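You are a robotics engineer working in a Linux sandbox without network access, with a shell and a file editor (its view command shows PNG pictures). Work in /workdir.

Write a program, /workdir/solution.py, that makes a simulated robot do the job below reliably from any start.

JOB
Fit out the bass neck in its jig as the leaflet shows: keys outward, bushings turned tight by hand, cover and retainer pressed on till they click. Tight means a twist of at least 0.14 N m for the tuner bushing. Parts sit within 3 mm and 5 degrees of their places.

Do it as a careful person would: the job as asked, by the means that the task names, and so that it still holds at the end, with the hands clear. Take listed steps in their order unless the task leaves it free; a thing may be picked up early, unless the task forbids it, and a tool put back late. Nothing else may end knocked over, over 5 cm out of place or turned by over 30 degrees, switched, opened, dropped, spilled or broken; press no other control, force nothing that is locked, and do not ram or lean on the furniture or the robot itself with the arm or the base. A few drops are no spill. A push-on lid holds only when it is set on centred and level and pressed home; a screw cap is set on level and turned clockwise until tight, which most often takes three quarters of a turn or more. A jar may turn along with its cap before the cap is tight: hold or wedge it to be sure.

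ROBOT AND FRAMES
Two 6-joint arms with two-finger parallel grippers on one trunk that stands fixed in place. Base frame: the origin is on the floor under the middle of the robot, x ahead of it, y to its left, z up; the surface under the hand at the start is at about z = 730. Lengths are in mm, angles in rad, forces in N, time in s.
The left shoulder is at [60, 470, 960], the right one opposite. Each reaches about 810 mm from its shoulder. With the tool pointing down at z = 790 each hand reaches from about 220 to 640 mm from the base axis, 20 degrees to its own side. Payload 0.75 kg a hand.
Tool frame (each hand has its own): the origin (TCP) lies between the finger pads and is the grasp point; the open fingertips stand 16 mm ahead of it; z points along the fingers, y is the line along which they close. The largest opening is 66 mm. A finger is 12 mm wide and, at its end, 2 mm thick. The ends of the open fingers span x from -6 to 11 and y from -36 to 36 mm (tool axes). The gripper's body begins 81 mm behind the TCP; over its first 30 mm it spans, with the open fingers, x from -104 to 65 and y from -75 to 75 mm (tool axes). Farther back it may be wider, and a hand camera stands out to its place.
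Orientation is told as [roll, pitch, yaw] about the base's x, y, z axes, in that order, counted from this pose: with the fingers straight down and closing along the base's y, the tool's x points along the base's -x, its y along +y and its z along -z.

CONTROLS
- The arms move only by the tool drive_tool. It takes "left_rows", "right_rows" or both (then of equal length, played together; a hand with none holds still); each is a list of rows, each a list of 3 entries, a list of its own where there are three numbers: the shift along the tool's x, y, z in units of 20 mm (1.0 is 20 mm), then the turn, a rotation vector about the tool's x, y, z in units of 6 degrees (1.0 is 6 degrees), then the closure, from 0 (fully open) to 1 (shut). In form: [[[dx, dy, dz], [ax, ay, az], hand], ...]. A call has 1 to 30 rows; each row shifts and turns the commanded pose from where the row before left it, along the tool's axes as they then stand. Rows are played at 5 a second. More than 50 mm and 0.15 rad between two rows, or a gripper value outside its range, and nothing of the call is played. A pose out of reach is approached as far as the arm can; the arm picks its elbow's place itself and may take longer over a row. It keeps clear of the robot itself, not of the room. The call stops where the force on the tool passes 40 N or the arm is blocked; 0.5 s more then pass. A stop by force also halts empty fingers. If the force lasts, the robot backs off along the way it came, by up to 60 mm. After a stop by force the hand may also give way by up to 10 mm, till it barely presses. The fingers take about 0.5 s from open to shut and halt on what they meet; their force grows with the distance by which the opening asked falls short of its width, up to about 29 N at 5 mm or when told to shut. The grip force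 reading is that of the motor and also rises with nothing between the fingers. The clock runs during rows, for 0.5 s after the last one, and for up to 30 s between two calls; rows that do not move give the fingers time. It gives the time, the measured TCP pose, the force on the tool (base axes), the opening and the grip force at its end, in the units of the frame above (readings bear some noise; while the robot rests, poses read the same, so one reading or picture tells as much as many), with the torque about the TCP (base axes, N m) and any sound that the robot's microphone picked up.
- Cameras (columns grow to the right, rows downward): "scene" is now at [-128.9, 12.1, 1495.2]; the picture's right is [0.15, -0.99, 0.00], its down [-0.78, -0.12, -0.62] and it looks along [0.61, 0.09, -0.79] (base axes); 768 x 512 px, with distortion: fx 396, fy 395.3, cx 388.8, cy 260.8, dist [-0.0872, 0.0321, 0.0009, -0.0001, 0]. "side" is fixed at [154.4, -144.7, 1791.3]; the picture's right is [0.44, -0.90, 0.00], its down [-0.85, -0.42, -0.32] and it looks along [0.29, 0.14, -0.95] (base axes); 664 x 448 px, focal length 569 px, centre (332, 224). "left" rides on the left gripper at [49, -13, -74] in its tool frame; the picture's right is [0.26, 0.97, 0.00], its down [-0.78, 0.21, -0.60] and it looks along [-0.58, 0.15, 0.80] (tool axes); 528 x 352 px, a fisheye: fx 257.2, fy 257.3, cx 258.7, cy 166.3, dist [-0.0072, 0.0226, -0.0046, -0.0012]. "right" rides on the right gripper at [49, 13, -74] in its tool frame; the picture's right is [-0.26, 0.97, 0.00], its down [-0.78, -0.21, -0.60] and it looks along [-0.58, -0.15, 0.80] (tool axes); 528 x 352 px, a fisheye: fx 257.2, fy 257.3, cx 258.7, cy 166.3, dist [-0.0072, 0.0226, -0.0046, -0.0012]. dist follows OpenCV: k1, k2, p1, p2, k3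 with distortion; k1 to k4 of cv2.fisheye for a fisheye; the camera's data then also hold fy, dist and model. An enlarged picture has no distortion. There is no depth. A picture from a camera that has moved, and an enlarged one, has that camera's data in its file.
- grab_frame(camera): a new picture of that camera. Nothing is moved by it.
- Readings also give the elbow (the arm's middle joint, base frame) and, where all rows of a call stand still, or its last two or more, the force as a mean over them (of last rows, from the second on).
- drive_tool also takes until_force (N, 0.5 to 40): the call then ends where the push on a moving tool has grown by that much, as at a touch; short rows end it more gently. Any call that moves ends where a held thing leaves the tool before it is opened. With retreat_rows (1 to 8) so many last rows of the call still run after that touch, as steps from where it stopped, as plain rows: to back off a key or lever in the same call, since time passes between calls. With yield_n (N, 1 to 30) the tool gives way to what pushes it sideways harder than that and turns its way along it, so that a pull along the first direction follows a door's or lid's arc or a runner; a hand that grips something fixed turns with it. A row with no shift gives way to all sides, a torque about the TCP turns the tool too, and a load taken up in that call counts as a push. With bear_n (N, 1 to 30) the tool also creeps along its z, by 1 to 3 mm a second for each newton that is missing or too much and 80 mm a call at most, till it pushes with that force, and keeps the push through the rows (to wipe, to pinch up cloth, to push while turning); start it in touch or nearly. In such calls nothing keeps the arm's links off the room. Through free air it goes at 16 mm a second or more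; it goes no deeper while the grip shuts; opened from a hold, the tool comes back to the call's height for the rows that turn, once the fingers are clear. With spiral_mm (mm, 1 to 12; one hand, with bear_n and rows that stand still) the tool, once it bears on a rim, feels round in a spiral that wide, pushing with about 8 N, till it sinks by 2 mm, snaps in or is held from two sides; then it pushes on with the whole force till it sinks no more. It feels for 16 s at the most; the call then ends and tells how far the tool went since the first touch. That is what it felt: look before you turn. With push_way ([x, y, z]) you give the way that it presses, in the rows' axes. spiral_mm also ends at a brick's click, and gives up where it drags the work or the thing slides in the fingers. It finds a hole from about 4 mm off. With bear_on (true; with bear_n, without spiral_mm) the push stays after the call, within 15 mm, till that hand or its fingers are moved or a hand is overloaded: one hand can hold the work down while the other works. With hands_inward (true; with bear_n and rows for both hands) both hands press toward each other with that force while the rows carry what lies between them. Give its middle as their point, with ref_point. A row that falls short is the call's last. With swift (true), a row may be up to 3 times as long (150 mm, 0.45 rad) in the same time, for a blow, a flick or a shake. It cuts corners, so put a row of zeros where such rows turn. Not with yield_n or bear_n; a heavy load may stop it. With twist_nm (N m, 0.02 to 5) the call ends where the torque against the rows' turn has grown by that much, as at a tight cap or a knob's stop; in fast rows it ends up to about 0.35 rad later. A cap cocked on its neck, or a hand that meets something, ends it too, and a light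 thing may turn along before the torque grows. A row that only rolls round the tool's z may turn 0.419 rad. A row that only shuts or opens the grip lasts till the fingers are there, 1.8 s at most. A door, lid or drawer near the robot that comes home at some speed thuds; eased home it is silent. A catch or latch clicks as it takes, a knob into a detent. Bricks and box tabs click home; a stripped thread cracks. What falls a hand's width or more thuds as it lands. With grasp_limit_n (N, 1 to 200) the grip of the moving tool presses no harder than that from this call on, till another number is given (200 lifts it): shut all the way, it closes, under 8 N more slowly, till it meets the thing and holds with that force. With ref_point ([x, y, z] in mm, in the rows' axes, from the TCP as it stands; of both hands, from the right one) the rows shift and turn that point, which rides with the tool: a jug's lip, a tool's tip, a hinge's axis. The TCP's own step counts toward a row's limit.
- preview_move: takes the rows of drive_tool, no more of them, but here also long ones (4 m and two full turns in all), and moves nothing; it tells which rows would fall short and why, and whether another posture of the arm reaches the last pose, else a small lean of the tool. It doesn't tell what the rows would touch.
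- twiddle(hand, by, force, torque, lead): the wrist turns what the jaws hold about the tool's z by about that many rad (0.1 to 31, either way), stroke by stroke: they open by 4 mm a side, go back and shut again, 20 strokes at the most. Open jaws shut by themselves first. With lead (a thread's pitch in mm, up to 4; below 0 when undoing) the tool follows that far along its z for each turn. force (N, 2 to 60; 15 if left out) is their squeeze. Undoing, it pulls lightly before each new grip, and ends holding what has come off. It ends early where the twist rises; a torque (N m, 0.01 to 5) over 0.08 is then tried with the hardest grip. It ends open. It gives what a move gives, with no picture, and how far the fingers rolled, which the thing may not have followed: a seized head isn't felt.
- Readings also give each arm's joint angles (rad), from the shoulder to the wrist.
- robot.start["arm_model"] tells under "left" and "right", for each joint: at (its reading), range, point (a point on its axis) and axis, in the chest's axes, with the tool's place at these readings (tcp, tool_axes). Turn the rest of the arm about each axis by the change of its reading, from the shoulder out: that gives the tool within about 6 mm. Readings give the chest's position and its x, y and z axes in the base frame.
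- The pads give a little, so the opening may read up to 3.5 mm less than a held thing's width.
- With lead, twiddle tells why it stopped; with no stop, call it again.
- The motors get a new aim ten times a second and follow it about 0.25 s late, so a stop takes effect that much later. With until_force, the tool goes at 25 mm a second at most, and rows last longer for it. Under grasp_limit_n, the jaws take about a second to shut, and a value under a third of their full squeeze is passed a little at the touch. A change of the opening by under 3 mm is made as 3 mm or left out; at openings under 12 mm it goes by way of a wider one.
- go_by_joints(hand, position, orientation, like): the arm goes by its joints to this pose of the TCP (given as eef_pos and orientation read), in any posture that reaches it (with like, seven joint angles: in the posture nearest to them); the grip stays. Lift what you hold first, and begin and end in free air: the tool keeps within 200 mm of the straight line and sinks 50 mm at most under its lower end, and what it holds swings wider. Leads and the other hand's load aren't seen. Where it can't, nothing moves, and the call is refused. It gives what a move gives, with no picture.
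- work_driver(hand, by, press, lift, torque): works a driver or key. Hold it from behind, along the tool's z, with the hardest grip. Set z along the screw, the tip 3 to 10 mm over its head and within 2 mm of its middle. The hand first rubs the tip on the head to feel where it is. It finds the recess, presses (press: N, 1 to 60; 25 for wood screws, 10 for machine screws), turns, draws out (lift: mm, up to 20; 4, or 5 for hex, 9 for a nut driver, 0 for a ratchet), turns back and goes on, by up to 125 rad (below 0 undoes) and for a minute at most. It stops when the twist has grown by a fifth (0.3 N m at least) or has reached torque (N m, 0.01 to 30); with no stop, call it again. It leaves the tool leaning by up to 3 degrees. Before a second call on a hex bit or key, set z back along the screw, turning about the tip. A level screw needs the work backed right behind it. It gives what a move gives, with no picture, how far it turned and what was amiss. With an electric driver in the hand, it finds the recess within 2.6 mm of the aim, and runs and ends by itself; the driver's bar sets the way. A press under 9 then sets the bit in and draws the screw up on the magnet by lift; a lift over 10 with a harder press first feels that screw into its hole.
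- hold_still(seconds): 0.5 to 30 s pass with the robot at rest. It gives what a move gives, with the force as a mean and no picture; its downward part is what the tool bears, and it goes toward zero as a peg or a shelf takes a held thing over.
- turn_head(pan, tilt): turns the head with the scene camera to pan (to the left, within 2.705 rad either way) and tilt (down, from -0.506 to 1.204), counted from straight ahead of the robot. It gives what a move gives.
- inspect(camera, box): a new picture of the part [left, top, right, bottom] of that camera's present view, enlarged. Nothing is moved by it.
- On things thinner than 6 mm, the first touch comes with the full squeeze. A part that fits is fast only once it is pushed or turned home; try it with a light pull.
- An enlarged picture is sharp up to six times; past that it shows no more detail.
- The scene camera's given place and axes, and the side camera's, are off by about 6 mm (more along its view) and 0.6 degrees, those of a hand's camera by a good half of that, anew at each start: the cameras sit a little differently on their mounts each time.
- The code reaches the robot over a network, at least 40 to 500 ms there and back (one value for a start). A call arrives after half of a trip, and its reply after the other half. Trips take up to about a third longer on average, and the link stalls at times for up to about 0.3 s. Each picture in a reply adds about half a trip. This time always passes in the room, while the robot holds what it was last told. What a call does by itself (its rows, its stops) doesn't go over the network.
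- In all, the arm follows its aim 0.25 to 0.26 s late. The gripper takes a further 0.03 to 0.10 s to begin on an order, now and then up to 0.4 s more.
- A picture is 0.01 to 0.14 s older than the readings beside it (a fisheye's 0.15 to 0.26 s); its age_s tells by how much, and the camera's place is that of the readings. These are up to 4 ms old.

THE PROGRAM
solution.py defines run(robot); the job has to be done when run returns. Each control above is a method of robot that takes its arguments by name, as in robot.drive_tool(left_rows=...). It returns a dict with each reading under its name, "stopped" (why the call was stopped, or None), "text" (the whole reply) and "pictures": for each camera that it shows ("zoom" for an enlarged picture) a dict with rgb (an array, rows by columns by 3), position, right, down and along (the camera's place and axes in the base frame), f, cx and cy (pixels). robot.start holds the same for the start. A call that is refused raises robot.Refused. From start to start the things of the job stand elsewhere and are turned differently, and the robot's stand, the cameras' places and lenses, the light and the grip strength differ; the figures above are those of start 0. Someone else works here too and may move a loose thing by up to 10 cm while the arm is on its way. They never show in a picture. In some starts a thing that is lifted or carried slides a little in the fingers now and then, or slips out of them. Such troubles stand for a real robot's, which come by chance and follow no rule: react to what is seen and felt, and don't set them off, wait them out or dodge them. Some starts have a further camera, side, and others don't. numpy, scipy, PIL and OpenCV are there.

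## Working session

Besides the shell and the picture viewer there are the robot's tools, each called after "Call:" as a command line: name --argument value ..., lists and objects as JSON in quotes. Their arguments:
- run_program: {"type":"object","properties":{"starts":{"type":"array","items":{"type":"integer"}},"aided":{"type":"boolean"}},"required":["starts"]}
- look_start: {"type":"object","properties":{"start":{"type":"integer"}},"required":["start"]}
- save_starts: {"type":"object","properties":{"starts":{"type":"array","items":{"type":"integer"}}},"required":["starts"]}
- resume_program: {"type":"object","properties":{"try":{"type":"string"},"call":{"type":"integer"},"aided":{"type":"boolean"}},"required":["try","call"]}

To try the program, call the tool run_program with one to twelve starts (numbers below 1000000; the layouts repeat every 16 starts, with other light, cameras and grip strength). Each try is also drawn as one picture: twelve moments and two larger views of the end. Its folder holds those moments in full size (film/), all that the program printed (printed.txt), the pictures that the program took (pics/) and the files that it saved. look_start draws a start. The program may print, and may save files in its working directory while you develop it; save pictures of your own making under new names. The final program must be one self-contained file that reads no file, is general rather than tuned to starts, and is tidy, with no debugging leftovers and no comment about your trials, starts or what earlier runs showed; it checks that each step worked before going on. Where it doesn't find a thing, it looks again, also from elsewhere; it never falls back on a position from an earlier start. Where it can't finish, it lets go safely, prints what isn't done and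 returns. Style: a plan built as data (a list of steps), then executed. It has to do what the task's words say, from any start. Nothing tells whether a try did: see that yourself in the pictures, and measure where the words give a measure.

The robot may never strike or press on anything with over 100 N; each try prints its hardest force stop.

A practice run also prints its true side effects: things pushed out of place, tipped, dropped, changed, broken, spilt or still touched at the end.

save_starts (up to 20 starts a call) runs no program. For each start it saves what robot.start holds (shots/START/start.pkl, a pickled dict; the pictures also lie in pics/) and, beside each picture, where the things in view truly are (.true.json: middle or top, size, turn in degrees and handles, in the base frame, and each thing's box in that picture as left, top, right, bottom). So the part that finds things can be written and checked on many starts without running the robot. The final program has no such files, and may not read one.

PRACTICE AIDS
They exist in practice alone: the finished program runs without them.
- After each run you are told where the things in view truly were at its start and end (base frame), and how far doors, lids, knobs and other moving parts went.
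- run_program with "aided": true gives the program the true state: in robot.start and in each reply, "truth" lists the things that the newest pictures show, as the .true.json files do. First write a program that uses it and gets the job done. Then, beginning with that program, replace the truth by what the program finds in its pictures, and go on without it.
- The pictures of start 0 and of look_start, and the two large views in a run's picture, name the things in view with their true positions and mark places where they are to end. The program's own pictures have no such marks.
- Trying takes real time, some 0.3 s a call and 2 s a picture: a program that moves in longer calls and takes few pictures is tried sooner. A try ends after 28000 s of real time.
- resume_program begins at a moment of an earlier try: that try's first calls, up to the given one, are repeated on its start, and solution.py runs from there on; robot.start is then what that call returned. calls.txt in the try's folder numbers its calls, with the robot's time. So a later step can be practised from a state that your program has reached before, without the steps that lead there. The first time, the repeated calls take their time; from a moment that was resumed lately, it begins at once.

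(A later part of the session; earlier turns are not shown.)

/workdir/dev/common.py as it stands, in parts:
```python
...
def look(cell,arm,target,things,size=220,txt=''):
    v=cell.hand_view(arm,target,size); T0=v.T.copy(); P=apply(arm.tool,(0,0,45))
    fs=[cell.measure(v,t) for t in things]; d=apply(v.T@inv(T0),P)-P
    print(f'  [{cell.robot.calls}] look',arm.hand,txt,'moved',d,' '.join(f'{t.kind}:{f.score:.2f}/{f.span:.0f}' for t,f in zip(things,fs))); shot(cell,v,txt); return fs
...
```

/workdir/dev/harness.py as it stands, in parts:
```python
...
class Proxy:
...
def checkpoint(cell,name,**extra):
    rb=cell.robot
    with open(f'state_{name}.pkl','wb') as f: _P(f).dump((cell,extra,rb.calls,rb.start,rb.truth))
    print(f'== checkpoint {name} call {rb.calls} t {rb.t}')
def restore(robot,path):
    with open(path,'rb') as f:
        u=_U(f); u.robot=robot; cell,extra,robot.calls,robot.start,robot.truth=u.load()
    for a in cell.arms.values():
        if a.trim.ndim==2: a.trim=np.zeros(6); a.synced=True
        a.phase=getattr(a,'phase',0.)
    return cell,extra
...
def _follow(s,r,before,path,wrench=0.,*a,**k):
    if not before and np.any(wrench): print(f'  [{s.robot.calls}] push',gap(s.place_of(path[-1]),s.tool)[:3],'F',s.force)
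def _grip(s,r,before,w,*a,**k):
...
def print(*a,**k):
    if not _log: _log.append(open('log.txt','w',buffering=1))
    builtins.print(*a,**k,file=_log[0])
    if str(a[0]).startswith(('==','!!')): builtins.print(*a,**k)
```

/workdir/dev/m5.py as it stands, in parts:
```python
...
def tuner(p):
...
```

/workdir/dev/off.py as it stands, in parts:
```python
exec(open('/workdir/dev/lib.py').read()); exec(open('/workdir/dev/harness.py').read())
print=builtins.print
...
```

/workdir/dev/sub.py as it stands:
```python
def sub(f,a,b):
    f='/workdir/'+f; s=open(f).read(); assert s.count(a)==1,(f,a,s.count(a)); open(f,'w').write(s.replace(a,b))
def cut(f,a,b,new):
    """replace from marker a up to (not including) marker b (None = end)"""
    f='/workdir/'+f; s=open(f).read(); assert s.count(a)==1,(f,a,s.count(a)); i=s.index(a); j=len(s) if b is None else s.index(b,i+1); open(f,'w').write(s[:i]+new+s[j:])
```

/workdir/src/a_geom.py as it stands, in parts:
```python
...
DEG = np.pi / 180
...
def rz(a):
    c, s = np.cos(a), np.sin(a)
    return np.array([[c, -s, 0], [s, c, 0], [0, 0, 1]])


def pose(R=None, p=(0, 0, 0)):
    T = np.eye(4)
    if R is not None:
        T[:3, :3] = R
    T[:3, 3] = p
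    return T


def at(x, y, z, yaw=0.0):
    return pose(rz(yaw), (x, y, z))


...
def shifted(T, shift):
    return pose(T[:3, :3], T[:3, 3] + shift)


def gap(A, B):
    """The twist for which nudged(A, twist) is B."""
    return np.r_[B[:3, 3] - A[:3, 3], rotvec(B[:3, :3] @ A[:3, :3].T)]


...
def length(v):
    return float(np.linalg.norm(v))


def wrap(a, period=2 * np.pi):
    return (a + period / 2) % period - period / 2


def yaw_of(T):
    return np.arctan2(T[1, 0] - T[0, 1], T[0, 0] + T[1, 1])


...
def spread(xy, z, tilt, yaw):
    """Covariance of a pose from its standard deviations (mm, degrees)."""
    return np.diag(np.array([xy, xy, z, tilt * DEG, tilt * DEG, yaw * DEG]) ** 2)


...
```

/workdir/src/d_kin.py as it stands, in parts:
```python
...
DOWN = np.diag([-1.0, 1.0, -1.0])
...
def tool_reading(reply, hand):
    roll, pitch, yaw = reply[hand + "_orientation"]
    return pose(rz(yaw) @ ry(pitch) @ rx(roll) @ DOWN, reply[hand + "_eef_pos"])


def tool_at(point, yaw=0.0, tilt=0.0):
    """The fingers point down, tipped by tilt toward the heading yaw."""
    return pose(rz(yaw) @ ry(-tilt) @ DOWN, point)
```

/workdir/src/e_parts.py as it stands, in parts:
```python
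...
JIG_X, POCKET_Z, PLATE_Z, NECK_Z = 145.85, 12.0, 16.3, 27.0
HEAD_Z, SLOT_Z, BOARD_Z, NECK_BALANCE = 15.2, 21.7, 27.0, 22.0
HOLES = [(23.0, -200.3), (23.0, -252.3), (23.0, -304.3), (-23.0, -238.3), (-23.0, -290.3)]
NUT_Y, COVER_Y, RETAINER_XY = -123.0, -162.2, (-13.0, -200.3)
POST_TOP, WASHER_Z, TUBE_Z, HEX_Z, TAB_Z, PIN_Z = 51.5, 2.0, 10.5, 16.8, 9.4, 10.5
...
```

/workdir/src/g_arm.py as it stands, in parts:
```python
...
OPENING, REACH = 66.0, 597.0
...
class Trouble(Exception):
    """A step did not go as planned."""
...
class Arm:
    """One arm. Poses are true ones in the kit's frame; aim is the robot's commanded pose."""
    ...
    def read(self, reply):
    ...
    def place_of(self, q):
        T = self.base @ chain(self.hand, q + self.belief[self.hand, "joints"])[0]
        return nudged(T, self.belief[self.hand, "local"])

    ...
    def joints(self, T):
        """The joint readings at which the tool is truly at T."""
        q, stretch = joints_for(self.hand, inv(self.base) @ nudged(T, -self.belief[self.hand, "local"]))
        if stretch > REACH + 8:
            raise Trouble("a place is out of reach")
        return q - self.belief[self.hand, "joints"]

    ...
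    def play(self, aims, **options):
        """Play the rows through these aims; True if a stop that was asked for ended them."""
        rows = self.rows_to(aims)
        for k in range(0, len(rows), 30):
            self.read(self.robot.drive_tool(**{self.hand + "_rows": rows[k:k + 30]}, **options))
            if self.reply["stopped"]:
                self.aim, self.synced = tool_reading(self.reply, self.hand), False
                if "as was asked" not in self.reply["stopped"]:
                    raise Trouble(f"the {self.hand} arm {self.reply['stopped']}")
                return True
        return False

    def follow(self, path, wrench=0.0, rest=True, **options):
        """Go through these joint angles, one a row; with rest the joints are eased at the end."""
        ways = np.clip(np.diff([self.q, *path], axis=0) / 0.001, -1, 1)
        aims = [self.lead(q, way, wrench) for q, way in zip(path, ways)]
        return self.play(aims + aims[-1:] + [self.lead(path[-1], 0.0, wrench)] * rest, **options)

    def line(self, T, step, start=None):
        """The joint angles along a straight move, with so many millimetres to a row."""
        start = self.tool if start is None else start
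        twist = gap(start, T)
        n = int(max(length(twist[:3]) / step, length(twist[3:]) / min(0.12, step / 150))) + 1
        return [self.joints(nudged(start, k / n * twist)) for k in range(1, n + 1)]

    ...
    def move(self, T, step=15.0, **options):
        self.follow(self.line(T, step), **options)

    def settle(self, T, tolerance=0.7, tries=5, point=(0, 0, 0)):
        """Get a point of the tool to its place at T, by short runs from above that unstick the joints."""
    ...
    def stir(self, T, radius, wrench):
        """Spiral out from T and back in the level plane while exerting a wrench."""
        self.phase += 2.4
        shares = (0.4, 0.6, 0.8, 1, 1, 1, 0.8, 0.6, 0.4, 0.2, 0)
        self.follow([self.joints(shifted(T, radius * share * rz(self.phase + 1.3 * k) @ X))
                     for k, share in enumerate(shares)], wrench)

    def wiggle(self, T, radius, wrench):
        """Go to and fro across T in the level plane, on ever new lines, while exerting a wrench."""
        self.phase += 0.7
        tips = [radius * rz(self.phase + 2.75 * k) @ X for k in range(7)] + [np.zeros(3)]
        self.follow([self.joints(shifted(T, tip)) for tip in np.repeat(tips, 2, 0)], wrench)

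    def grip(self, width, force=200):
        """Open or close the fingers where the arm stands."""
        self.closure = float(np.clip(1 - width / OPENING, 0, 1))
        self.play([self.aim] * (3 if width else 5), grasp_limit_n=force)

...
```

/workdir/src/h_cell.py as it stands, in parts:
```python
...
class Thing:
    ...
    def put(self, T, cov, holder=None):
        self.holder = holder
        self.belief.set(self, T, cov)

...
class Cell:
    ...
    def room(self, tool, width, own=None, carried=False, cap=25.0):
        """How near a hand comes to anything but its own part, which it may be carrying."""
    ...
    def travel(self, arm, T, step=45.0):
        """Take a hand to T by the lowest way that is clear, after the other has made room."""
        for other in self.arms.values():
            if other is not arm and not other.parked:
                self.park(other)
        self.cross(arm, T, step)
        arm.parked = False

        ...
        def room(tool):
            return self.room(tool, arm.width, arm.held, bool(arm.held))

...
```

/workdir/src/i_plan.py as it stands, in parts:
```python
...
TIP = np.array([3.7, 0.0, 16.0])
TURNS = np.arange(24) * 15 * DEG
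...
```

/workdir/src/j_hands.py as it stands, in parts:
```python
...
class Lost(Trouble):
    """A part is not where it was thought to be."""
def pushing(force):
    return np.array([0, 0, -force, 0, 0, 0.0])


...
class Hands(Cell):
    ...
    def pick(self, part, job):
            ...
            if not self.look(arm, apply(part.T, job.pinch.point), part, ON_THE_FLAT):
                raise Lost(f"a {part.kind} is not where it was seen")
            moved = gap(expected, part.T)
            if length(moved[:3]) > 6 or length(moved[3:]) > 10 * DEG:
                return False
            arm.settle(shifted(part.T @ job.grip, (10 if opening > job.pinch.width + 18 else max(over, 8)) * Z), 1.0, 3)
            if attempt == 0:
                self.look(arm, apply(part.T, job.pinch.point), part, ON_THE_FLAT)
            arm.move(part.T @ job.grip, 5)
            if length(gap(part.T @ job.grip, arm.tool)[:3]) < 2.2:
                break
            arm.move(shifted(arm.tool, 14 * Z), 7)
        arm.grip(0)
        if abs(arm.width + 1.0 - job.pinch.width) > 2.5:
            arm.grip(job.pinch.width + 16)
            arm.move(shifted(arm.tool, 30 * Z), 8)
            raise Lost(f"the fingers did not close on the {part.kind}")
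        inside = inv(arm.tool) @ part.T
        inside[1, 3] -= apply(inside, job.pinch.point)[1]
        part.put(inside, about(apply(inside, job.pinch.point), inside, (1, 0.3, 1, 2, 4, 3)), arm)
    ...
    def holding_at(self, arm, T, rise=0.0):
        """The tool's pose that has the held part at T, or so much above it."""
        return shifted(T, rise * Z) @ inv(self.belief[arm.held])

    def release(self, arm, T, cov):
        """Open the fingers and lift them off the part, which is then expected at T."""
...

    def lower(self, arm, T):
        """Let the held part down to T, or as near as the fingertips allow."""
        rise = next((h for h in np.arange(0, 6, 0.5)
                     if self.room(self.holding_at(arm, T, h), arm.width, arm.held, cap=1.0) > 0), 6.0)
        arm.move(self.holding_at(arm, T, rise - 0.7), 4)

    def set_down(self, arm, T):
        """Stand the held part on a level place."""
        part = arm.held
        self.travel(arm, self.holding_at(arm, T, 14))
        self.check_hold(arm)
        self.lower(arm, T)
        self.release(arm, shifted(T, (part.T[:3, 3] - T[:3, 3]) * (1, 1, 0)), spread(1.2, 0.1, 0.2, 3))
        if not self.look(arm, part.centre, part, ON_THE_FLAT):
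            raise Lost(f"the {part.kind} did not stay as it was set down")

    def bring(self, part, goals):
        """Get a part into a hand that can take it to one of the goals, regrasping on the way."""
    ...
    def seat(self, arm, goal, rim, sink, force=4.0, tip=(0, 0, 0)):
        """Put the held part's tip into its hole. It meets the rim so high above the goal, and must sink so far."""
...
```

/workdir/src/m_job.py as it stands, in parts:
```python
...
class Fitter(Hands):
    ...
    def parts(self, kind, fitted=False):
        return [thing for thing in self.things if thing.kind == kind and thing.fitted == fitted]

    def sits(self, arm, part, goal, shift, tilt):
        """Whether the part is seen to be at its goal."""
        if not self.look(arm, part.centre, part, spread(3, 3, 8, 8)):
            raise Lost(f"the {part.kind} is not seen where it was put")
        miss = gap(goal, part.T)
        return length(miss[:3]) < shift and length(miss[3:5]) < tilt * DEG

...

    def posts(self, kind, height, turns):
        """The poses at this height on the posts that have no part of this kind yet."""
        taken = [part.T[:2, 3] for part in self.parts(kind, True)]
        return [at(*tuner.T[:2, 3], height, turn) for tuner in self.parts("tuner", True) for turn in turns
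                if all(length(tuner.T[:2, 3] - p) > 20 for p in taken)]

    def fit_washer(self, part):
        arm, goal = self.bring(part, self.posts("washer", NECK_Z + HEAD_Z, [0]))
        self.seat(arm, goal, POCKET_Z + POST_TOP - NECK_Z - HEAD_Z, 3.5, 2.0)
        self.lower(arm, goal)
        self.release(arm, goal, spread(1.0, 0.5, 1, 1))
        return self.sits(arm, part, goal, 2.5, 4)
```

```bash
cd /workdir && cat runs/033_start5/log.txt | cut -c1-260 | head -150
```

```text
  [719] move [-0.31 -0.59  0.46] F [-2.6 -1.2 -1.3]
  [725] settle 5x [ 0.18 -0.13  0.22]
grip q5 -37.4 w 20.8 M [-0.11  0.21 -0.01] F [2.1  0.06 0.06] tip z 46.3 
turn q5 82.7 w 20.8 M [ 0.06 -0.1   0.06] F [-4.4 -3.3 -0.4] tip z 46.2 
t: 1484.8 | left_eef_pos: [310.5, 598.4, 950.6] | left_orientation: [-0.045, -0.059, 0.342] | left_ft_force: [0.0, -1.1, -0.9] | left_moment: [0.01, 0.02, -0.01] | left_gripper_width: 29.5 | left_finger_force: 0.0 | left_joint angles: [-0.511, -0.215, 0.0, 2.1
[([514.0, -259.0, 782.0], [774.0, 791.0], -27.0, 0)]
grip q5 -37.3 w 20.8 M [ 0.12 -0.06 -0.03] F [-1.15 -0.46 -0.26] tip z 46.7 
turn q5 82.2 w 20.8 M [-0.03  0.07  0.08] F [-2.5 -1.4  0.8] tip z 46.3 
t: 1494.4 | left_eef_pos: [310.5, 598.4, 950.6] | left_orientation: [-0.045, -0.059, 0.342] | left_ft_force: [-0.2, -0.1, 0.6] | left_moment: [0.01, -0.02, -0.01] | left_gripper_width: 29.5 | left_finger_force: 0.1 | left_joint angles: [-0.511, -0.215, 0.0, 2.
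[([514.0, -259.0, 782.0], [774.0, 791.0], -147.0, 0)]
grip q5 -37.2 w 20.8 M [ 0.16 -0.03  0.01] F [-3.54 -1.47  0.07] tip z 47.1 
turn q5 -30.1 w 20.5 M [ 0.2  -0.09 -0.14] F [-3.4 -1.5  0.4] tip z 47.1 stopped in row 3 (right hand): the torque grew by the amount asked; the commanded pose is now the measured one
t: 1500.3 | left_eef_pos: [310.5, 598.4, 950.6] | left_orientation: [-0.045, -0.059, 0.342] | left_ft_force: [-0.4, 0.7, 0.8] | left_moment: [-0.01, 0.02, 0.01] | left_gripper_width: 29.5 | left_finger_force: 0.0 | left_joint angles: [-0.511, -0.215, 0.0, 2.18
[([514.0, -259.0, 782.0], [774.0, 791.0], -151.0, 0)] [([446.0, -186.0, 778.0], [752.0, 804.0], 90.0, 0), ([446.0, -238.0, 778.0], [752.0, 804.0], 90.0, 0), ([535.0, -162.0, 778.0], [752.0, 803.0], -90.0, 0), ([535.0, -214.0, 778.0], [752.0, 804.0], -90.0, 0),
+4 q5 -27.7 w 20.5 M [0.13 0.02 0.14] F [ 0.29 -0.35  0.15] tip z 47.1 
+8 q5 -24.0 w 20.5 M [ 0.11 -0.07  0.14] F [-2.13 -1.52 -0.01] tip z 47.1 
+12 q5 -19.8 w 20.2 M [-0.03  0.09  0.05] F [3.5  1.81 0.79] tip z 47.0 
[([514.0, -259.0, 782.0], [774.0, 791.0], -154.0, 0)] [90.0, 90.0, -90.0, -90.0, -93.0]
+16 q5 -15.5 w 20.0 M [ 0.03 -0.06  0.02] F [ 0.07 -0.65 -0.19] tip z 47.0 
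+20 q5 -11.0 w 19.2 M [-0.05  0.09 -0.15] F [0.3  0.18 1.39] tip z 47.0 
+24 q5 -7.5 w 18.8 M [-0.05  0.06 -0.09] F [-0.24 -0.3   2.22] tip z 47.0 
[([514.0, -259.0, 782.0], [774.0, 791.0], -154.0, 0)] [90.0, 90.0, -90.0, -90.0, -93.0]
+28 q5 -3.4 w 18.2 M [ 0.02 -0.08 -0.01] F [2.47 1.71 5.48] tip z 46.8 
+32 q5 -0.1 w 18.0 M [ 0.14 -0.1   0.15] F [ 0.04 -0.34  0.95] tip z 47.0 
+36 q5 3.7 w 18.0 M [-0.01 -0.11  0.23] F [-2.05 -1.07 -0.03] tip z 46.9 
[([514.0, -259.0, 782.0], [774.0, 791.0], -158.0, 0)] [90.0, 90.0, -90.0, -90.0, -93.0]
+40 q5 7.8 w 18.0 M [ 0.17 -0.12  0.18] F [-2.38 -1.94 -0.08] tip z 46.9 
+44 q5 11.6 w 18.0 M [-0.02  0.07  0.23] F [ 0.93 -0.18  0.35] tip z 46.9 
+48 q5 15.5 w 18.0 M [ 0.02 -0.13  0.32] F [-2.66 -1.52  0.24] tip z 46.9 
[([514.0, -259.0, 782.0], [774.0, 791.0], -168.0, 0)] [90.0, 90.0, -90.0, -90.0, -93.0]
+52 q5 19.1 w 18.0 M [-0.16  0.18  0.27] F [3.11 1.14 1.07] tip z 46.9 
+56 q5 23.0 w 18.2 M [-0.09  0.18  0.33] F [3.16 1.2  1.97] tip z 46.8 
+60 q5 27.1 w 18.2 M [ 0.08 -0.18  0.42] F [-0.45 -0.73  0.  ] tip z 46.9 
[([514.0, -259.0, 782.0], [774.0, 791.0], -178.0, 0)] [90.0, 90.0, -90.0, -90.0, -93.0]
+64 q5 30.5 w 18.5 M [ 0.07 -0.13  0.43] F [-3.15 -1.93 -0.03] tip z 47.0 
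```

```bash
cd /workdir
python - <<'E'
exec(open('/workdir/dev/sub.py').read())
cut('src/g_arm.py','''    def follow(self, path''','''    def line(''','''    def follow(self, path, wrench=0.0, width=None, **options):
        """Go through these joint angles, one a row, and ease the joints; first set the fingers to a width."""
        ways = np.clip(np.diff([self.q, *path], axis=0) / 0.001, -1, 1)
        aims = [self.lead(q, way, wrench) for q, way in zip(path, ways)]
        if width is not None:
            self.closure = float(np.clip(1 - width / OPENING, 0, 1))
            aims.insert(0, self.aim)
        return self.play(aims + [aims[-1], self.lead(path[-1], 0.0, wrench)], **options)

''')
sub('src/g_arm.py','''if "as was asked" not in self.reply["stopped"]:''','''if "asked" not in self.reply["stopped"]:''')
s=open('/workdir/src/m_job.py').read()
i=s.index('    def posts(')
s=s[:i]+'''    def posts(self, kind, height, turns):
        """The poses at this height on the posts that have no part of this kind yet."""
        taken = [part.T[:2, 3] for part in self.parts(kind, True)]
        return [at(*tuner.T[:2, 3], height, turn) for tuner in self.parts("tuner", True) for turn in turns
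                if all(length(tuner.T[:2, 3] - p) > 20 for p in taken)]

    def slide_on(self, arm, goal, height):
        """Put the held part over its post and down to so high above the goal."""
        part = arm.held
        self.seat(arm, goal, POCKET_Z + POST_TOP - goal[2, 3], 3.0, 2.5)
        for _ in range(5):
            arm.move(self.holding_at(arm, goal, max(height, part.T[2, 3] - goal[2, 3] - 12) - 0.7), 3)
            above = part.T[2, 3] - goal[2, 3]
            if above < height + 2:
                return
            if arm.force[2] > 3:
                arm.stir(self.holding_at(arm, goal, above - 2), 1.5, pushing(1))
        raise Trouble(f"the {part.kind} sticks on its post")

    def fit_washer(self, part):
        arm, goal = self.bring(part, self.posts("washer", FACE_Z, [0]))
        self.slide_on(arm, goal, self.free_rise(arm, goal))
        self.release(arm, goal, spread(1.0, 0.5, 1, 1))
        return self.sits(arm, part, goal, 2.8)

    def fit_bushing(self, part):
        arm, goal = self.bring(part, self.posts("bushing", FACE_Z + WASHER_Z - TUBE_Z, TURNS[:4]))
        self.slide_on(arm, goal, TUBE_Z + 0.5)
        self.release(arm, shifted(goal, 7.5 * Z), spread(0.4, 3, 1, 10))
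        spanner = Spanner(self, arm, goal)
        for _ in range(8):
            if self.height_of(arm, part, goal) < 6.5:
                break
            spanner.jiggle(yaw_of(part.T))
        else:
            raise Trouble("a bushing does not pass its washer")
        spanner.tighten(yaw_of(part.T))
        return self.height_of(arm, part, goal) < 1.8

    def height_of(self, arm, part, goal):
        """How far a bushing is seen to stand above its goal."""
        part.put(pose(rz(yaw_of(part.T)), goal[:3, 3] + 5 * Z), spread(0.4, 4, 1, 15))
        if not self.look(arm, part.centre, part):
            raise Lost("a bushing is not seen on its post")
        return part.T[2, 3] - goal[2, 3]
'''
s=s.replace('''    def sits(self, arm, part, goal, shift, tilt):''','''    def sits(self, arm, part, goal, shift, tilt=90):''')
open('/workdir/src/m_job.py','w').write(s)
cut('src/j_hands.py','''    def lower(self, arm, T):''','''    def set_down(''','''    def free_rise(self, arm, T):
        """How near to T the fingertips let the held part come down."""
        return next((h for h in np.arange(0, 6, 0.5)
                     if self.room(self.holding_at(arm, T, h), arm.width, arm.held, cap=1.0) > 0), 6.0)

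''')
sub('src/j_hands.py','''        self.lower(arm, T)
''','''        arm.move(self.holding_at(arm, T, self.free_rise(arm, T) - 0.7), 4)
''')
sub('src/e_parts.py','''HOLES = [''','''FACE_Z = NECK_Z + HEAD_Z
HOLES = [''')
open('/workdir/src/k_spanner.py','w').write('''# ------------------------------------------------------------------- bushings

HEX_WIDTH, SIXTH = 18.9, np.pi / 3
HEX_TIPS, CLEAR_WIDTH, TIGHT = FACE_Z + WASHER_Z + 2.0, 34.0, 0.25


class Spanner:
    """A hand that works on the bushing on one post, swinging about the post's axis."""

    def __init__(self, cell, arm, goal):
        self.cell, self.arm, self.post = cell, arm, goal[:2, 3]
        yaws = np.arange(-180, 360, 10) * DEG
        for tilt, steps in [(0, 18), (0, 12), (0, 6)] + [(tilt, 6) for tilt in range(4, 41, 4)]:
            self.tilt = tilt * DEG
            tools = np.array([self.tool(yaw) for yaw in yaws])
            costs = arm.strain(tools)
            for k in np.flatnonzero(np.isfinite(costs)):
                if cell.room(shifted(tools[k], 25 * Z), CLEAR_WIDTH, cap=4.0) < 3:
                    costs[k] = np.inf
            sums = np.lib.stride_tricks.sliding_window_view(costs, steps + 1).sum(1)
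            if np.isfinite(sums.min()):
                self.end, self.start = yaws[np.argmin(sums)], yaws[np.argmin(sums) + steps]
                return
        raise Trouble("a post is out of reach")

    def tool(self, yaw, height=HEX_TIPS, lead=None):
        """The fingertips are at this height beside the post; upright, they turn by the wrist alone."""
        lead = (6.0 if self.tilt else 0.0) if lead is None else lead
        return tool_at((*self.post, height), yaw, self.tilt) @ at(-lead, 0, -TIP[2])

    def path(self, first, last, step=0.14):
        return [self.arm.joints(self.tool(yaw)) for yaw in np.linspace(first, last, int(abs(last - first) / step) + 2)[1:]]

    def come_over(self, T, width):
        self.arm.closure = 1 - width / OPENING
        self.cell.travel(self.arm, shifted(T, 28 * Z))

    def jiggle(self, yaw):
        """Shake the washer under a loose bushing, so that the bushing's tube can drop through it."""
        arm, middle = self.arm, (self.start + self.end) / 2
        T = self.tool(middle + wrap(yaw - middle, SIXTH), FACE_Z + 2.9 * np.sin(self.tilt), 6.0 if self.tilt else 3.7)
        self.come_over(T, CLEAR_WIDTH)
        arm.follow(arm.line(T, 6), pushing(1))
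        arm.grip(0)
        if abs(arm.width - 20.5) < 1.2:
            arm.wiggle(shifted(T, 3 * Z), 1.8, 0.0)
        arm.grip(CLEAR_WIDTH)
        arm.move(shifted(T, 32 * Z), 9)

    def twist(self):
        """The torque that the wrist feels against a clockwise turn."""
        return -self.arm.moment @ tool_reading(self.arm.reply, self.arm.hand)[:3, 2]

    def tighten(self, yaw):
        """Run the bushing down stroke by stroke, and go on in small steps once it resists."""
        arm, turned, snug = self.arm, 0.0, False
        yaw = self.start - (self.start - yaw) % SIXTH
        self.come_over(self.tool(yaw), CLEAR_WIDTH)
        arm.settle(self.tool(yaw), 1.0, 4)
        trim = arm.trim.copy()
        for _ in range(50):
            first, twists = yaw, []
            if not snug:
                snug = arm.follow(self.path(yaw, self.end), pushing(2.5 * (turned < np.pi)), 0, twist_nm=0.13)
                yaw = self.end + wrap(yaw_of(arm.tool @ pose(DOWN)) - self.end) if snug else self.end
            while snug and yaw > self.end + DEG:
                arm.trim, yaw = trim.copy(), max(yaw - 4 * DEG, self.end)
                arm.follow([arm.joints(self.tool(yaw))], width=0)
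                twists.append(self.twist())
                if len(twists) > 1 and min(twists[-2:]) > TIGHT and abs(arm.width + 1 - HEX_WIDTH) < 1.2:
                    arm.grip(CLEAR_WIDTH)
                    return arm.move(shifted(arm.tool, 30 * Z), 9)
            snug = snug and (len(twists) < 8 or max(twists[-4:]) > 0.13)
            turned += (first - yaw) * (abs(arm.width + 1 - HEX_WIDTH) < 1.2)
            if turned > 7 * 2 * np.pi:
                break
            arm.trim, back = trim.copy(), self.path(yaw, self.start)
            arm.follow(back, width=CLEAR_WIDTH)
            trim += 0.4 * np.clip(back[-1] - arm.q, -0.008, 0.008)
            yaw, miss = self.start, gap(self.tool(self.start), arm.tool)
            arm.trim = trim.copy()
            if length(miss[:2]) > 2.5 or not -1.4 < miss[2] < 1.8:
                arm.settle(self.tool(yaw), 1.0, 4)
                trim = arm.trim.copy()
        arm.grip(CLEAR_WIDTH)
        arm.move(shifted(arm.tool, 30 * Z), 9)
        raise Trouble("a bushing does not get tight")
''')
sub('dev/harness.py','''    if not before and np.any(wrench): print(f'  [{s.robot.calls}] push',gap(s.place_of(path[-1]),s.tool)[:3],'F',s.force)''','''    if not before and (np.any(wrench) or a or 'width' in k): print(f'  [{s.robot.calls}] push',gap(s.place_of(path[-1]),s.tool)[:3],'F',s.force,'w',s.width,'Mz %.2f'%(-s.moment@tool_reading(s.reply,s.hand)[:3,2]),'STOP' if r[0] else '')''')
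E
cat > dev/e15.py <<'E'
def tb(cell,k='bushing'): return [(t['centre'],t['foot_top_z'],t['yaw'],t['tilt']) for t in cell.robot.truth if k in t['name'] and t['centre'][2]>770]
def run(robot):
    cell,_=restore(Proxy(robot),'/workdir/runs/029_start5/state_washers.pkl')
    for w in cell.parts('washer'):
        if w.T[2,3]>30: w.fitted=True; w.put(at(*w.T[:2,3],42.2),spread(.3,.1,.1,1))
    try:
        for w in cell.parts('washer'): w.fitted=cell.fit_washer(w); print('==',w.fitted,w.T[:3,3],cell.robot.t)
        checkpoint(cell,'washers')
        for k,part in enumerate(cell.parts('bushing')[:2]):
            if k==1:
                strain=Arm.strain; init=Spanner.__init__
                def tilted(s,*a):
                    Arm.strain=lambda self,T: np.where(T[...,2,2]<-np.cos(18*DEG),np.inf,strain(self,T)); init(s,*a); Arm.strain=strain
                Spanner.__init__=tilted
            part.fitted=cell.fit_bushing(part); print('==',part.fitted,part.T[:3,3],cell.robot.t,tb(cell))
    except Trouble as e: print('!!',e)
    checkpoint(cell,'bush')
E
dev/mk dev/common.py dev/e15.py
```

```text
(no output)
```

Call:
resume_program --try "029_start5" --call 417 --aided true

```text
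start 5: the program ran to its end; ended at 1114 s after 81 calls; force stops 0; side effects: none; picture: runs/034_start5/film.png
truly, at the start (base frame, mm): bass neck middle [344.0, 45.0, 753.0], turned -90.0 degrees; bass tuner middle [626.0, 381.0, 766.0], turned 45.0 degrees; tuner washer middle [416.0, 275.0, 749.0], turned -90.0 degrees; bass tuner middle [590.0, 278.0, 766.0], turned -90.0 degrees; tuner washer middle [416.0, 219.0, 749.0], turned -90.0 degrees; bass tuner middle [590.0, 216.0, 766.0], turned -90.0 degrees; tuner washer middle [416.0, 163.0, 749.0], turned -90.0 degrees; bass tuner middle [590.0, 154.0, 766.0], turned -90.0 degrees; tuner washer middle [416.0, 107.0, 749.0], turned -90.0 degrees; bass tuner middle [590.0, 92.0, 766.0], turned -90.0 degrees; tuner washer middle [416.0, 51.0, 749.0], turned -90.0 degrees; bone nut middle [358.0, -315.0, 744.0], turned 92.0 degrees; tuner bushing middle [405.0, -327.0, 748.0], turned -4.0 degrees; tuner bushing middle [453.0, -403.0, 748.0], turned -90.0 degrees; tuner bushing middle [504.0, -376.0, 748.0], turned 120.0 degrees; tuner bushing middle [541.0, -403.0, 748.0], turned -90.0 degrees
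truly, at the end (base frame, mm): bass neck middle [489.0, 46.0, 780.0], turned -90.0 degrees; bass tuner middle [446.0, -186.0, 778.0], turned 90.0 degrees; tuner washer middle [468.0, -244.0, 783.0], turned -50.0 degrees; bass tuner middle [446.0, -238.0, 778.0], turned 90.0 degrees; tuner washer middle [345.0, -16.0, 741.0], turned -179.0 degrees; bass tuner middle [535.0, -161.0, 778.0], turned -90.0 degrees; tuner washer middle [514.0, -258.0, 783.0], turned 158.0 degrees; bass tuner middle [535.0, -214.0, 778.0], turned -90.0 degrees; tuner washer middle [513.0, -155.0, 783.0], turned -166.0 degrees; bass tuner middle [535.0, -266.0, 778.0], turned -90.0 degrees; tuner washer middle [514.0, -206.0, 783.0], turned -91.0 degrees; bone nut middle [358.0, -315.0, 744.0], turned 92.0 degrees; tuner bushing middle [405.0, -327.0, 748.0], turned -4.0 degrees; tuner bushing middle [453.0, -403.0, 748.0], turned -90.0 degrees; tuner bushing middle [504.0, -376.0, 748.0], turned 120.0 degrees; tuner bushing middle [541.0, -403.0, 748.0], turned -90.0 degrees
== True [ 123.11 -289.07   42.05] 1038.9
!! the fingers did not close on the washer
== checkpoint bush call 498 t 1114.2
```

```bash
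cd /workdir && sed -n '/checkpoint washers/,$p' runs/034_start5/log.txt | cut -c1-150 | head -220
```

```text
(no output)
```

```bash
cd /workdir && tail -32 runs/034_start5/log.txt | cut -c1-150; dev/ov 034 470 1000 3 400
```

```text
  [460] move [0.95 0.45 1.97] F [-4.6 -2.5 -1.3]
  [461] grip 29 -> 29.2 0.0
  [462] move [ 0.13 -0.07 -1.46] F [-1.3 -0.7 -1.5]
  [463] look r kit:0.94/570 neck:0.69/780 tuner:0.75/533 washer:0.65/324 d[-0.00 0.84 -0.15 | -0.4 0.9 0.0]
== True [ 123.11 -289.07   42.05] 1038.9
[463] t=1038.9 plan washer left n=2 from [ 72. 174.   8.] to [  0. -60.   0.] tilt 10 10 w=21.5 d=3.5 cpu 0.6
  [467] look l kit:0.77/484 washer:0.77/421
  [470] settle 3x [ 1.19  0.22 -0.18]
  [471] look l kit:0.85/363 washer:0.73/452
  [472] move [ 0.5  -0.95 -2.82] F [ 1.9 -1.2 -1.4]
  [473] move [-0.87  0.6  -2.18] F [-2.   1.  -1.4]
  [474] look l kit:0.86/363 washer:0.73/451
  [476] settle 2x [ 0.15 -0.   -0.02]
  [477] move [0.69 0.23 1.6 ] F [-2.1  1.1 -0.4]
  [478] grip 0 -> 20.2 30.0
  [479] move [-0.66  0.27 -3.13] F [ 0.1  0.2 -1.8]
  [480] look l kit:0.81/315 washer:0.68/394 d[1.14 0.86 -1.19 | -0.9 -3.3 0.2]
  [482] look l washer:0.73/391 d[-0.29 0.33 0.50 | 1.5 0.9 -0.3]
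  [483] move [ 0.61 -1.18  2.67] F [ 2.3 -3.3  0.2]
  [484] grip 29 -> 29.2 0.0
  [485] move [-0.1   1.04 -3.44] F [ 2.5 -6.1 -0.5]
  [486] look l washer:0.85/345 d[-1.02 1.05 -0.02 | 0.0 0.0 -0.6]
[486] t=1084.2 plan washer right n=1 from [ -0. -60.  -0.] to [ 123. -238.   42.] tilt 5 5 w=21.5 d=0.8 cpu 0.1
  [490] look r washer:0.72/386
  [493] settle 3x [-1.21 -1.04 -1.57]
  [494] look r washer:0.76/373
  [495] move [-0.06  0.79  1.79] F [-3.2 -5.2 -0.1]
  [496] grip 0 -> 0.0 15.6
  [497] grip 38 -> 37.0 0.0
  [498] move [-0.95 -0.57 -4.12] F [-1.2 -1.9 -1.9]
!! the fingers did not close on the washer
== checkpoint bush call 498 t 1114.2
[471, 474, 480, 482, 486, 490, 494]
```

View /tmp/a.png

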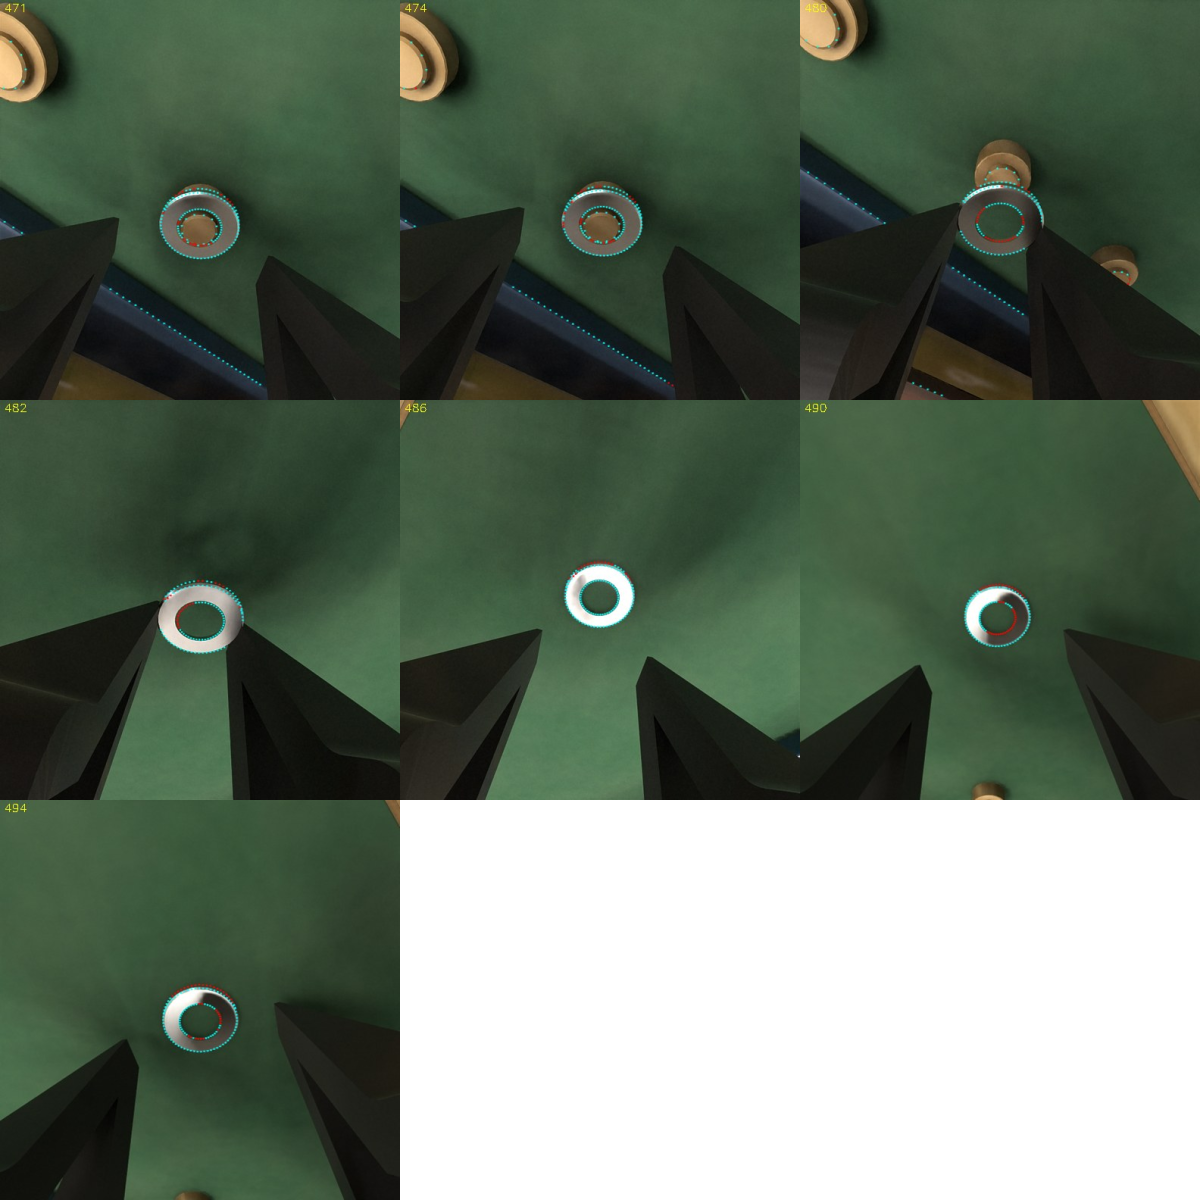

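```bash
cd /workdir && grep -h "\] move" runs/02[2-9]*/log.txt runs/03*/log.txt | wc -l; python - <<'E'
exec(open('/workdir/dev/sub.py').read())
sub('src/g_arm.py','''        self.follow(self.line(T, step), **options)
''','''        """Go straight to T, aiming a little past it in height because the joints stop short."""
        past = np.clip((T[2, 3] - self.tool[2, 3]) / 8, -1.0, 1.0)
        self.follow(self.line(shifted(T, past * Z), step), **options)
''')
sub('src/j_hands.py','''            arm.move(part.T @ job.grip, 5)
            if length(gap(part.T @ job.grip, arm.tool)[:3]) < 2.2:
                break
''','''            tool = part.T @ job.grip
            lands = self.room(shifted(tool, -1.5 * Z), job.pinch.width + 2, part, cap=1.0) < 0
            arm.follow(arm.line(shifted(tool, -Z), 5), pushing(2.5 * lands))
            miss = gap(tool, arm.tool)
            if length(miss[:2]) < 2.0 and abs(miss[2]) < (1.5 if lands else 2.0):
                break
''')
E
dev/mk dev/common.py dev/e15.py; sed -i 's#/workdir/runs/029_start5/state_washers.pkl#/workdir/runs/034_start5/state_bush.pkl#' dev/e15.py; dev/mk dev/common.py dev/e15.py
```

```text
150
```

Call:
resume_program --try "034_start5" --call 498 --aided true

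```text
start 5: the program ran to its end; ended at 1162 s after 24 calls; force stops 0; side effects: tuner washer is still touched; picture: runs/035_start5/film.png
truly, at the start (base frame, mm): bass neck middle [344.0, 45.0, 753.0], turned -90.0 degrees; bass tuner middle [626.0, 381.0, 766.0], turned 45.0 degrees; tuner washer middle [416.0, 275.0, 749.0], turned -90.0 degrees; bass tuner middle [590.0, 278.0, 766.0], turned -90.0 degrees; tuner washer middle [416.0, 219.0, 749.0], turned -90.0 degrees; bass tuner middle [590.0, 216.0, 766.0], turned -90.0 degrees; tuner washer middle [416.0, 163.0, 749.0], turned -90.0 degrees; bass tuner middle [590.0, 154.0, 766.0], turned -90.0 degrees; tuner washer middle [416.0, 107.0, 749.0], turned -90.0 degrees; bass tuner middle [590.0, 92.0, 766.0], turned -90.0 degrees; tuner washer middle [416.0, 51.0, 749.0], turned -90.0 degrees; bone nut middle [358.0, -315.0, 744.0], turned 92.0 degrees; tuner bushing middle [405.0, -327.0, 748.0], turned -4.0 degrees; tuner bushing middle [453.0, -403.0, 748.0], turned -90.0 degrees; tuner bushing middle [504.0, -376.0, 748.0], turned 120.0 degrees; tuner bushing middle [541.0, -403.0, 748.0], turned -90.0 degrees
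truly, at the end (base frame, mm): bass neck middle [489.0, 46.0, 780.0], turned -90.0 degrees; bass tuner middle [446.0, -186.0, 778.0], turned 91.0 degrees; tuner washer middle [468.0, -244.0, 783.0], turned -50.0 degrees; bass tuner middle [446.0, -238.0, 778.0], turned 90.0 degrees; tuner washer middle [469.0, -192.0, 789.0], turned 141.0 degrees; bass tuner middle [535.0, -161.0, 778.0], turned -90.0 degrees; tuner washer middle [515.0, -258.0, 783.0], turned 158.0 degrees; bass tuner middle [535.0, -214.0, 778.0], turned -90.0 degrees; tuner washer middle [514.0, -155.0, 783.0], turned -166.0 degrees; bass tuner middle [535.0, -266.0, 778.0], turned -91.0 degrees; tuner washer middle [515.0, -206.0, 783.0], turned -91.0 degrees; bone nut middle [358.0, -315.0, 744.0], turned 92.0 degrees; tuner bushing middle [405.0, -327.0, 748.0], turned -4.0 degrees; tuner bushing middle [453.0, -403.0, 748.0], turned -90.0 degrees; tuner bushing middle [504.0, -376.0, 748.0], turned 120.0 degrees; tuner bushing middle [541.0, -403.0, 748.0], turned -90.0 degrees
!! the washer sticks on its post
== checkpoint bush call 522 t 1162.0
```

```bash
cd /workdir && cat runs/035_start5/log.txt | cut -c1-140 | head -220
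```

```text
[498] t=1114.2 plan washer right n=1 from [ -1. -60.  -0.] to [ 123. -238.   42.] tilt 5 5 w=21.5 d=0.8 cpu 0.1
  [500] look r washer:0.75/368
  [502] settle 2x [0.65 0.44 1.13]
  [503] look r washer:0.76/361
  [504] push [-0.64 -0.25  2.13] F [-4.3 -6.6  8.5] w 42.0 Mz -0.15 
  [505] grip 0 -> 20.0 30.2
  [506] move [ 0.49  1.23 -1.53] F [ 1.6  1.1 -1.4]
  [507] look r washer:0.69/345 d[0.94 1.32 2.85 | 6.1 7.2 -0.8]
  [509] look r kit:0.96/534 neck:0.87/1027 tuner:0.72/482 washer:0.68/330 d[-0.55 0.06 0.35 | 0.3 1.0 -0.3]
  [512] settle 3x [-0.84  0.38  1.43]
  [513] look r kit:0.95/508 neck:0.87/883 tuner:0.76/315 washer:0.73/347 d[-1.74 0.27 2.40 | -1.1 3.0 -3.2]
  [514] move [0.56 0.2  0.35] F [ 2.6  1.2 -0.3]
  [515] push [ 0.44  0.41 -1.1 ] F [0.1 0.3 0.1] w 20.0 Mz -0.03 
  [516] move [1.12 0.49 2.82] F [-5.5 -4.3  5.2]
  [517] push [1.08 0.61 2.13] F [1.  1.8 2.1] w 20.0 Mz 0.00 
  [518] move [1.18 0.73 4.22] F [-1.3 -0.5  7.8]
  [519] push [0.96 0.28 2.24] F [-4.2 -3.4  1.4] w 20.0 Mz -0.03 
  [520] move [1.2  0.62 4.32] F [-5.8 -5.7  2.4]
  [521] move [0.79 1.33 4.61] F [-5.4 -5.8  0.6]
  [522] move [0.69 1.28 4.54] F [-3.6 -3.6  1. ]
!! the washer sticks on its post
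== checkpoint bush call 522 t 1162.0
```

```bash
cd /workdir && dev/ov 035 0 1000 3 520; grep -n "width" runs/035_start5/calls.txt | head -3; tail -25 runs/035_start5/calls.txt | cut -c1-200
```

```text
[500, 503, 507, 509, 513]
498 1114.2 s drive_tool
499 1116.3 s drive_tool
500 1116.5 s inspect
501 1120.0 s drive_tool
502 1121.9 s drive_tool
503 1122.1 s inspect
504 1125.3 s drive_tool
505 1127.3 s drive_tool
506 1129.5 s drive_tool
507 1129.7 s inspect
508 1133.6 s drive_tool
509 1133.8 s inspect
510 1136.7 s drive_tool
511 1138.7 s drive_tool
512 1140.6 s drive_tool
513 1140.8 s inspect
514 1143.6 s drive_tool
515 1147.0 s drive_tool
516 1149.1 s drive_tool
517 1152.5 s drive_tool
518 1154.0 s drive_tool
519 1157.4 s drive_tool
520 1159.0 s drive_tool
521 1160.5 s drive_tool
522 1162.0 s drive_tool
```

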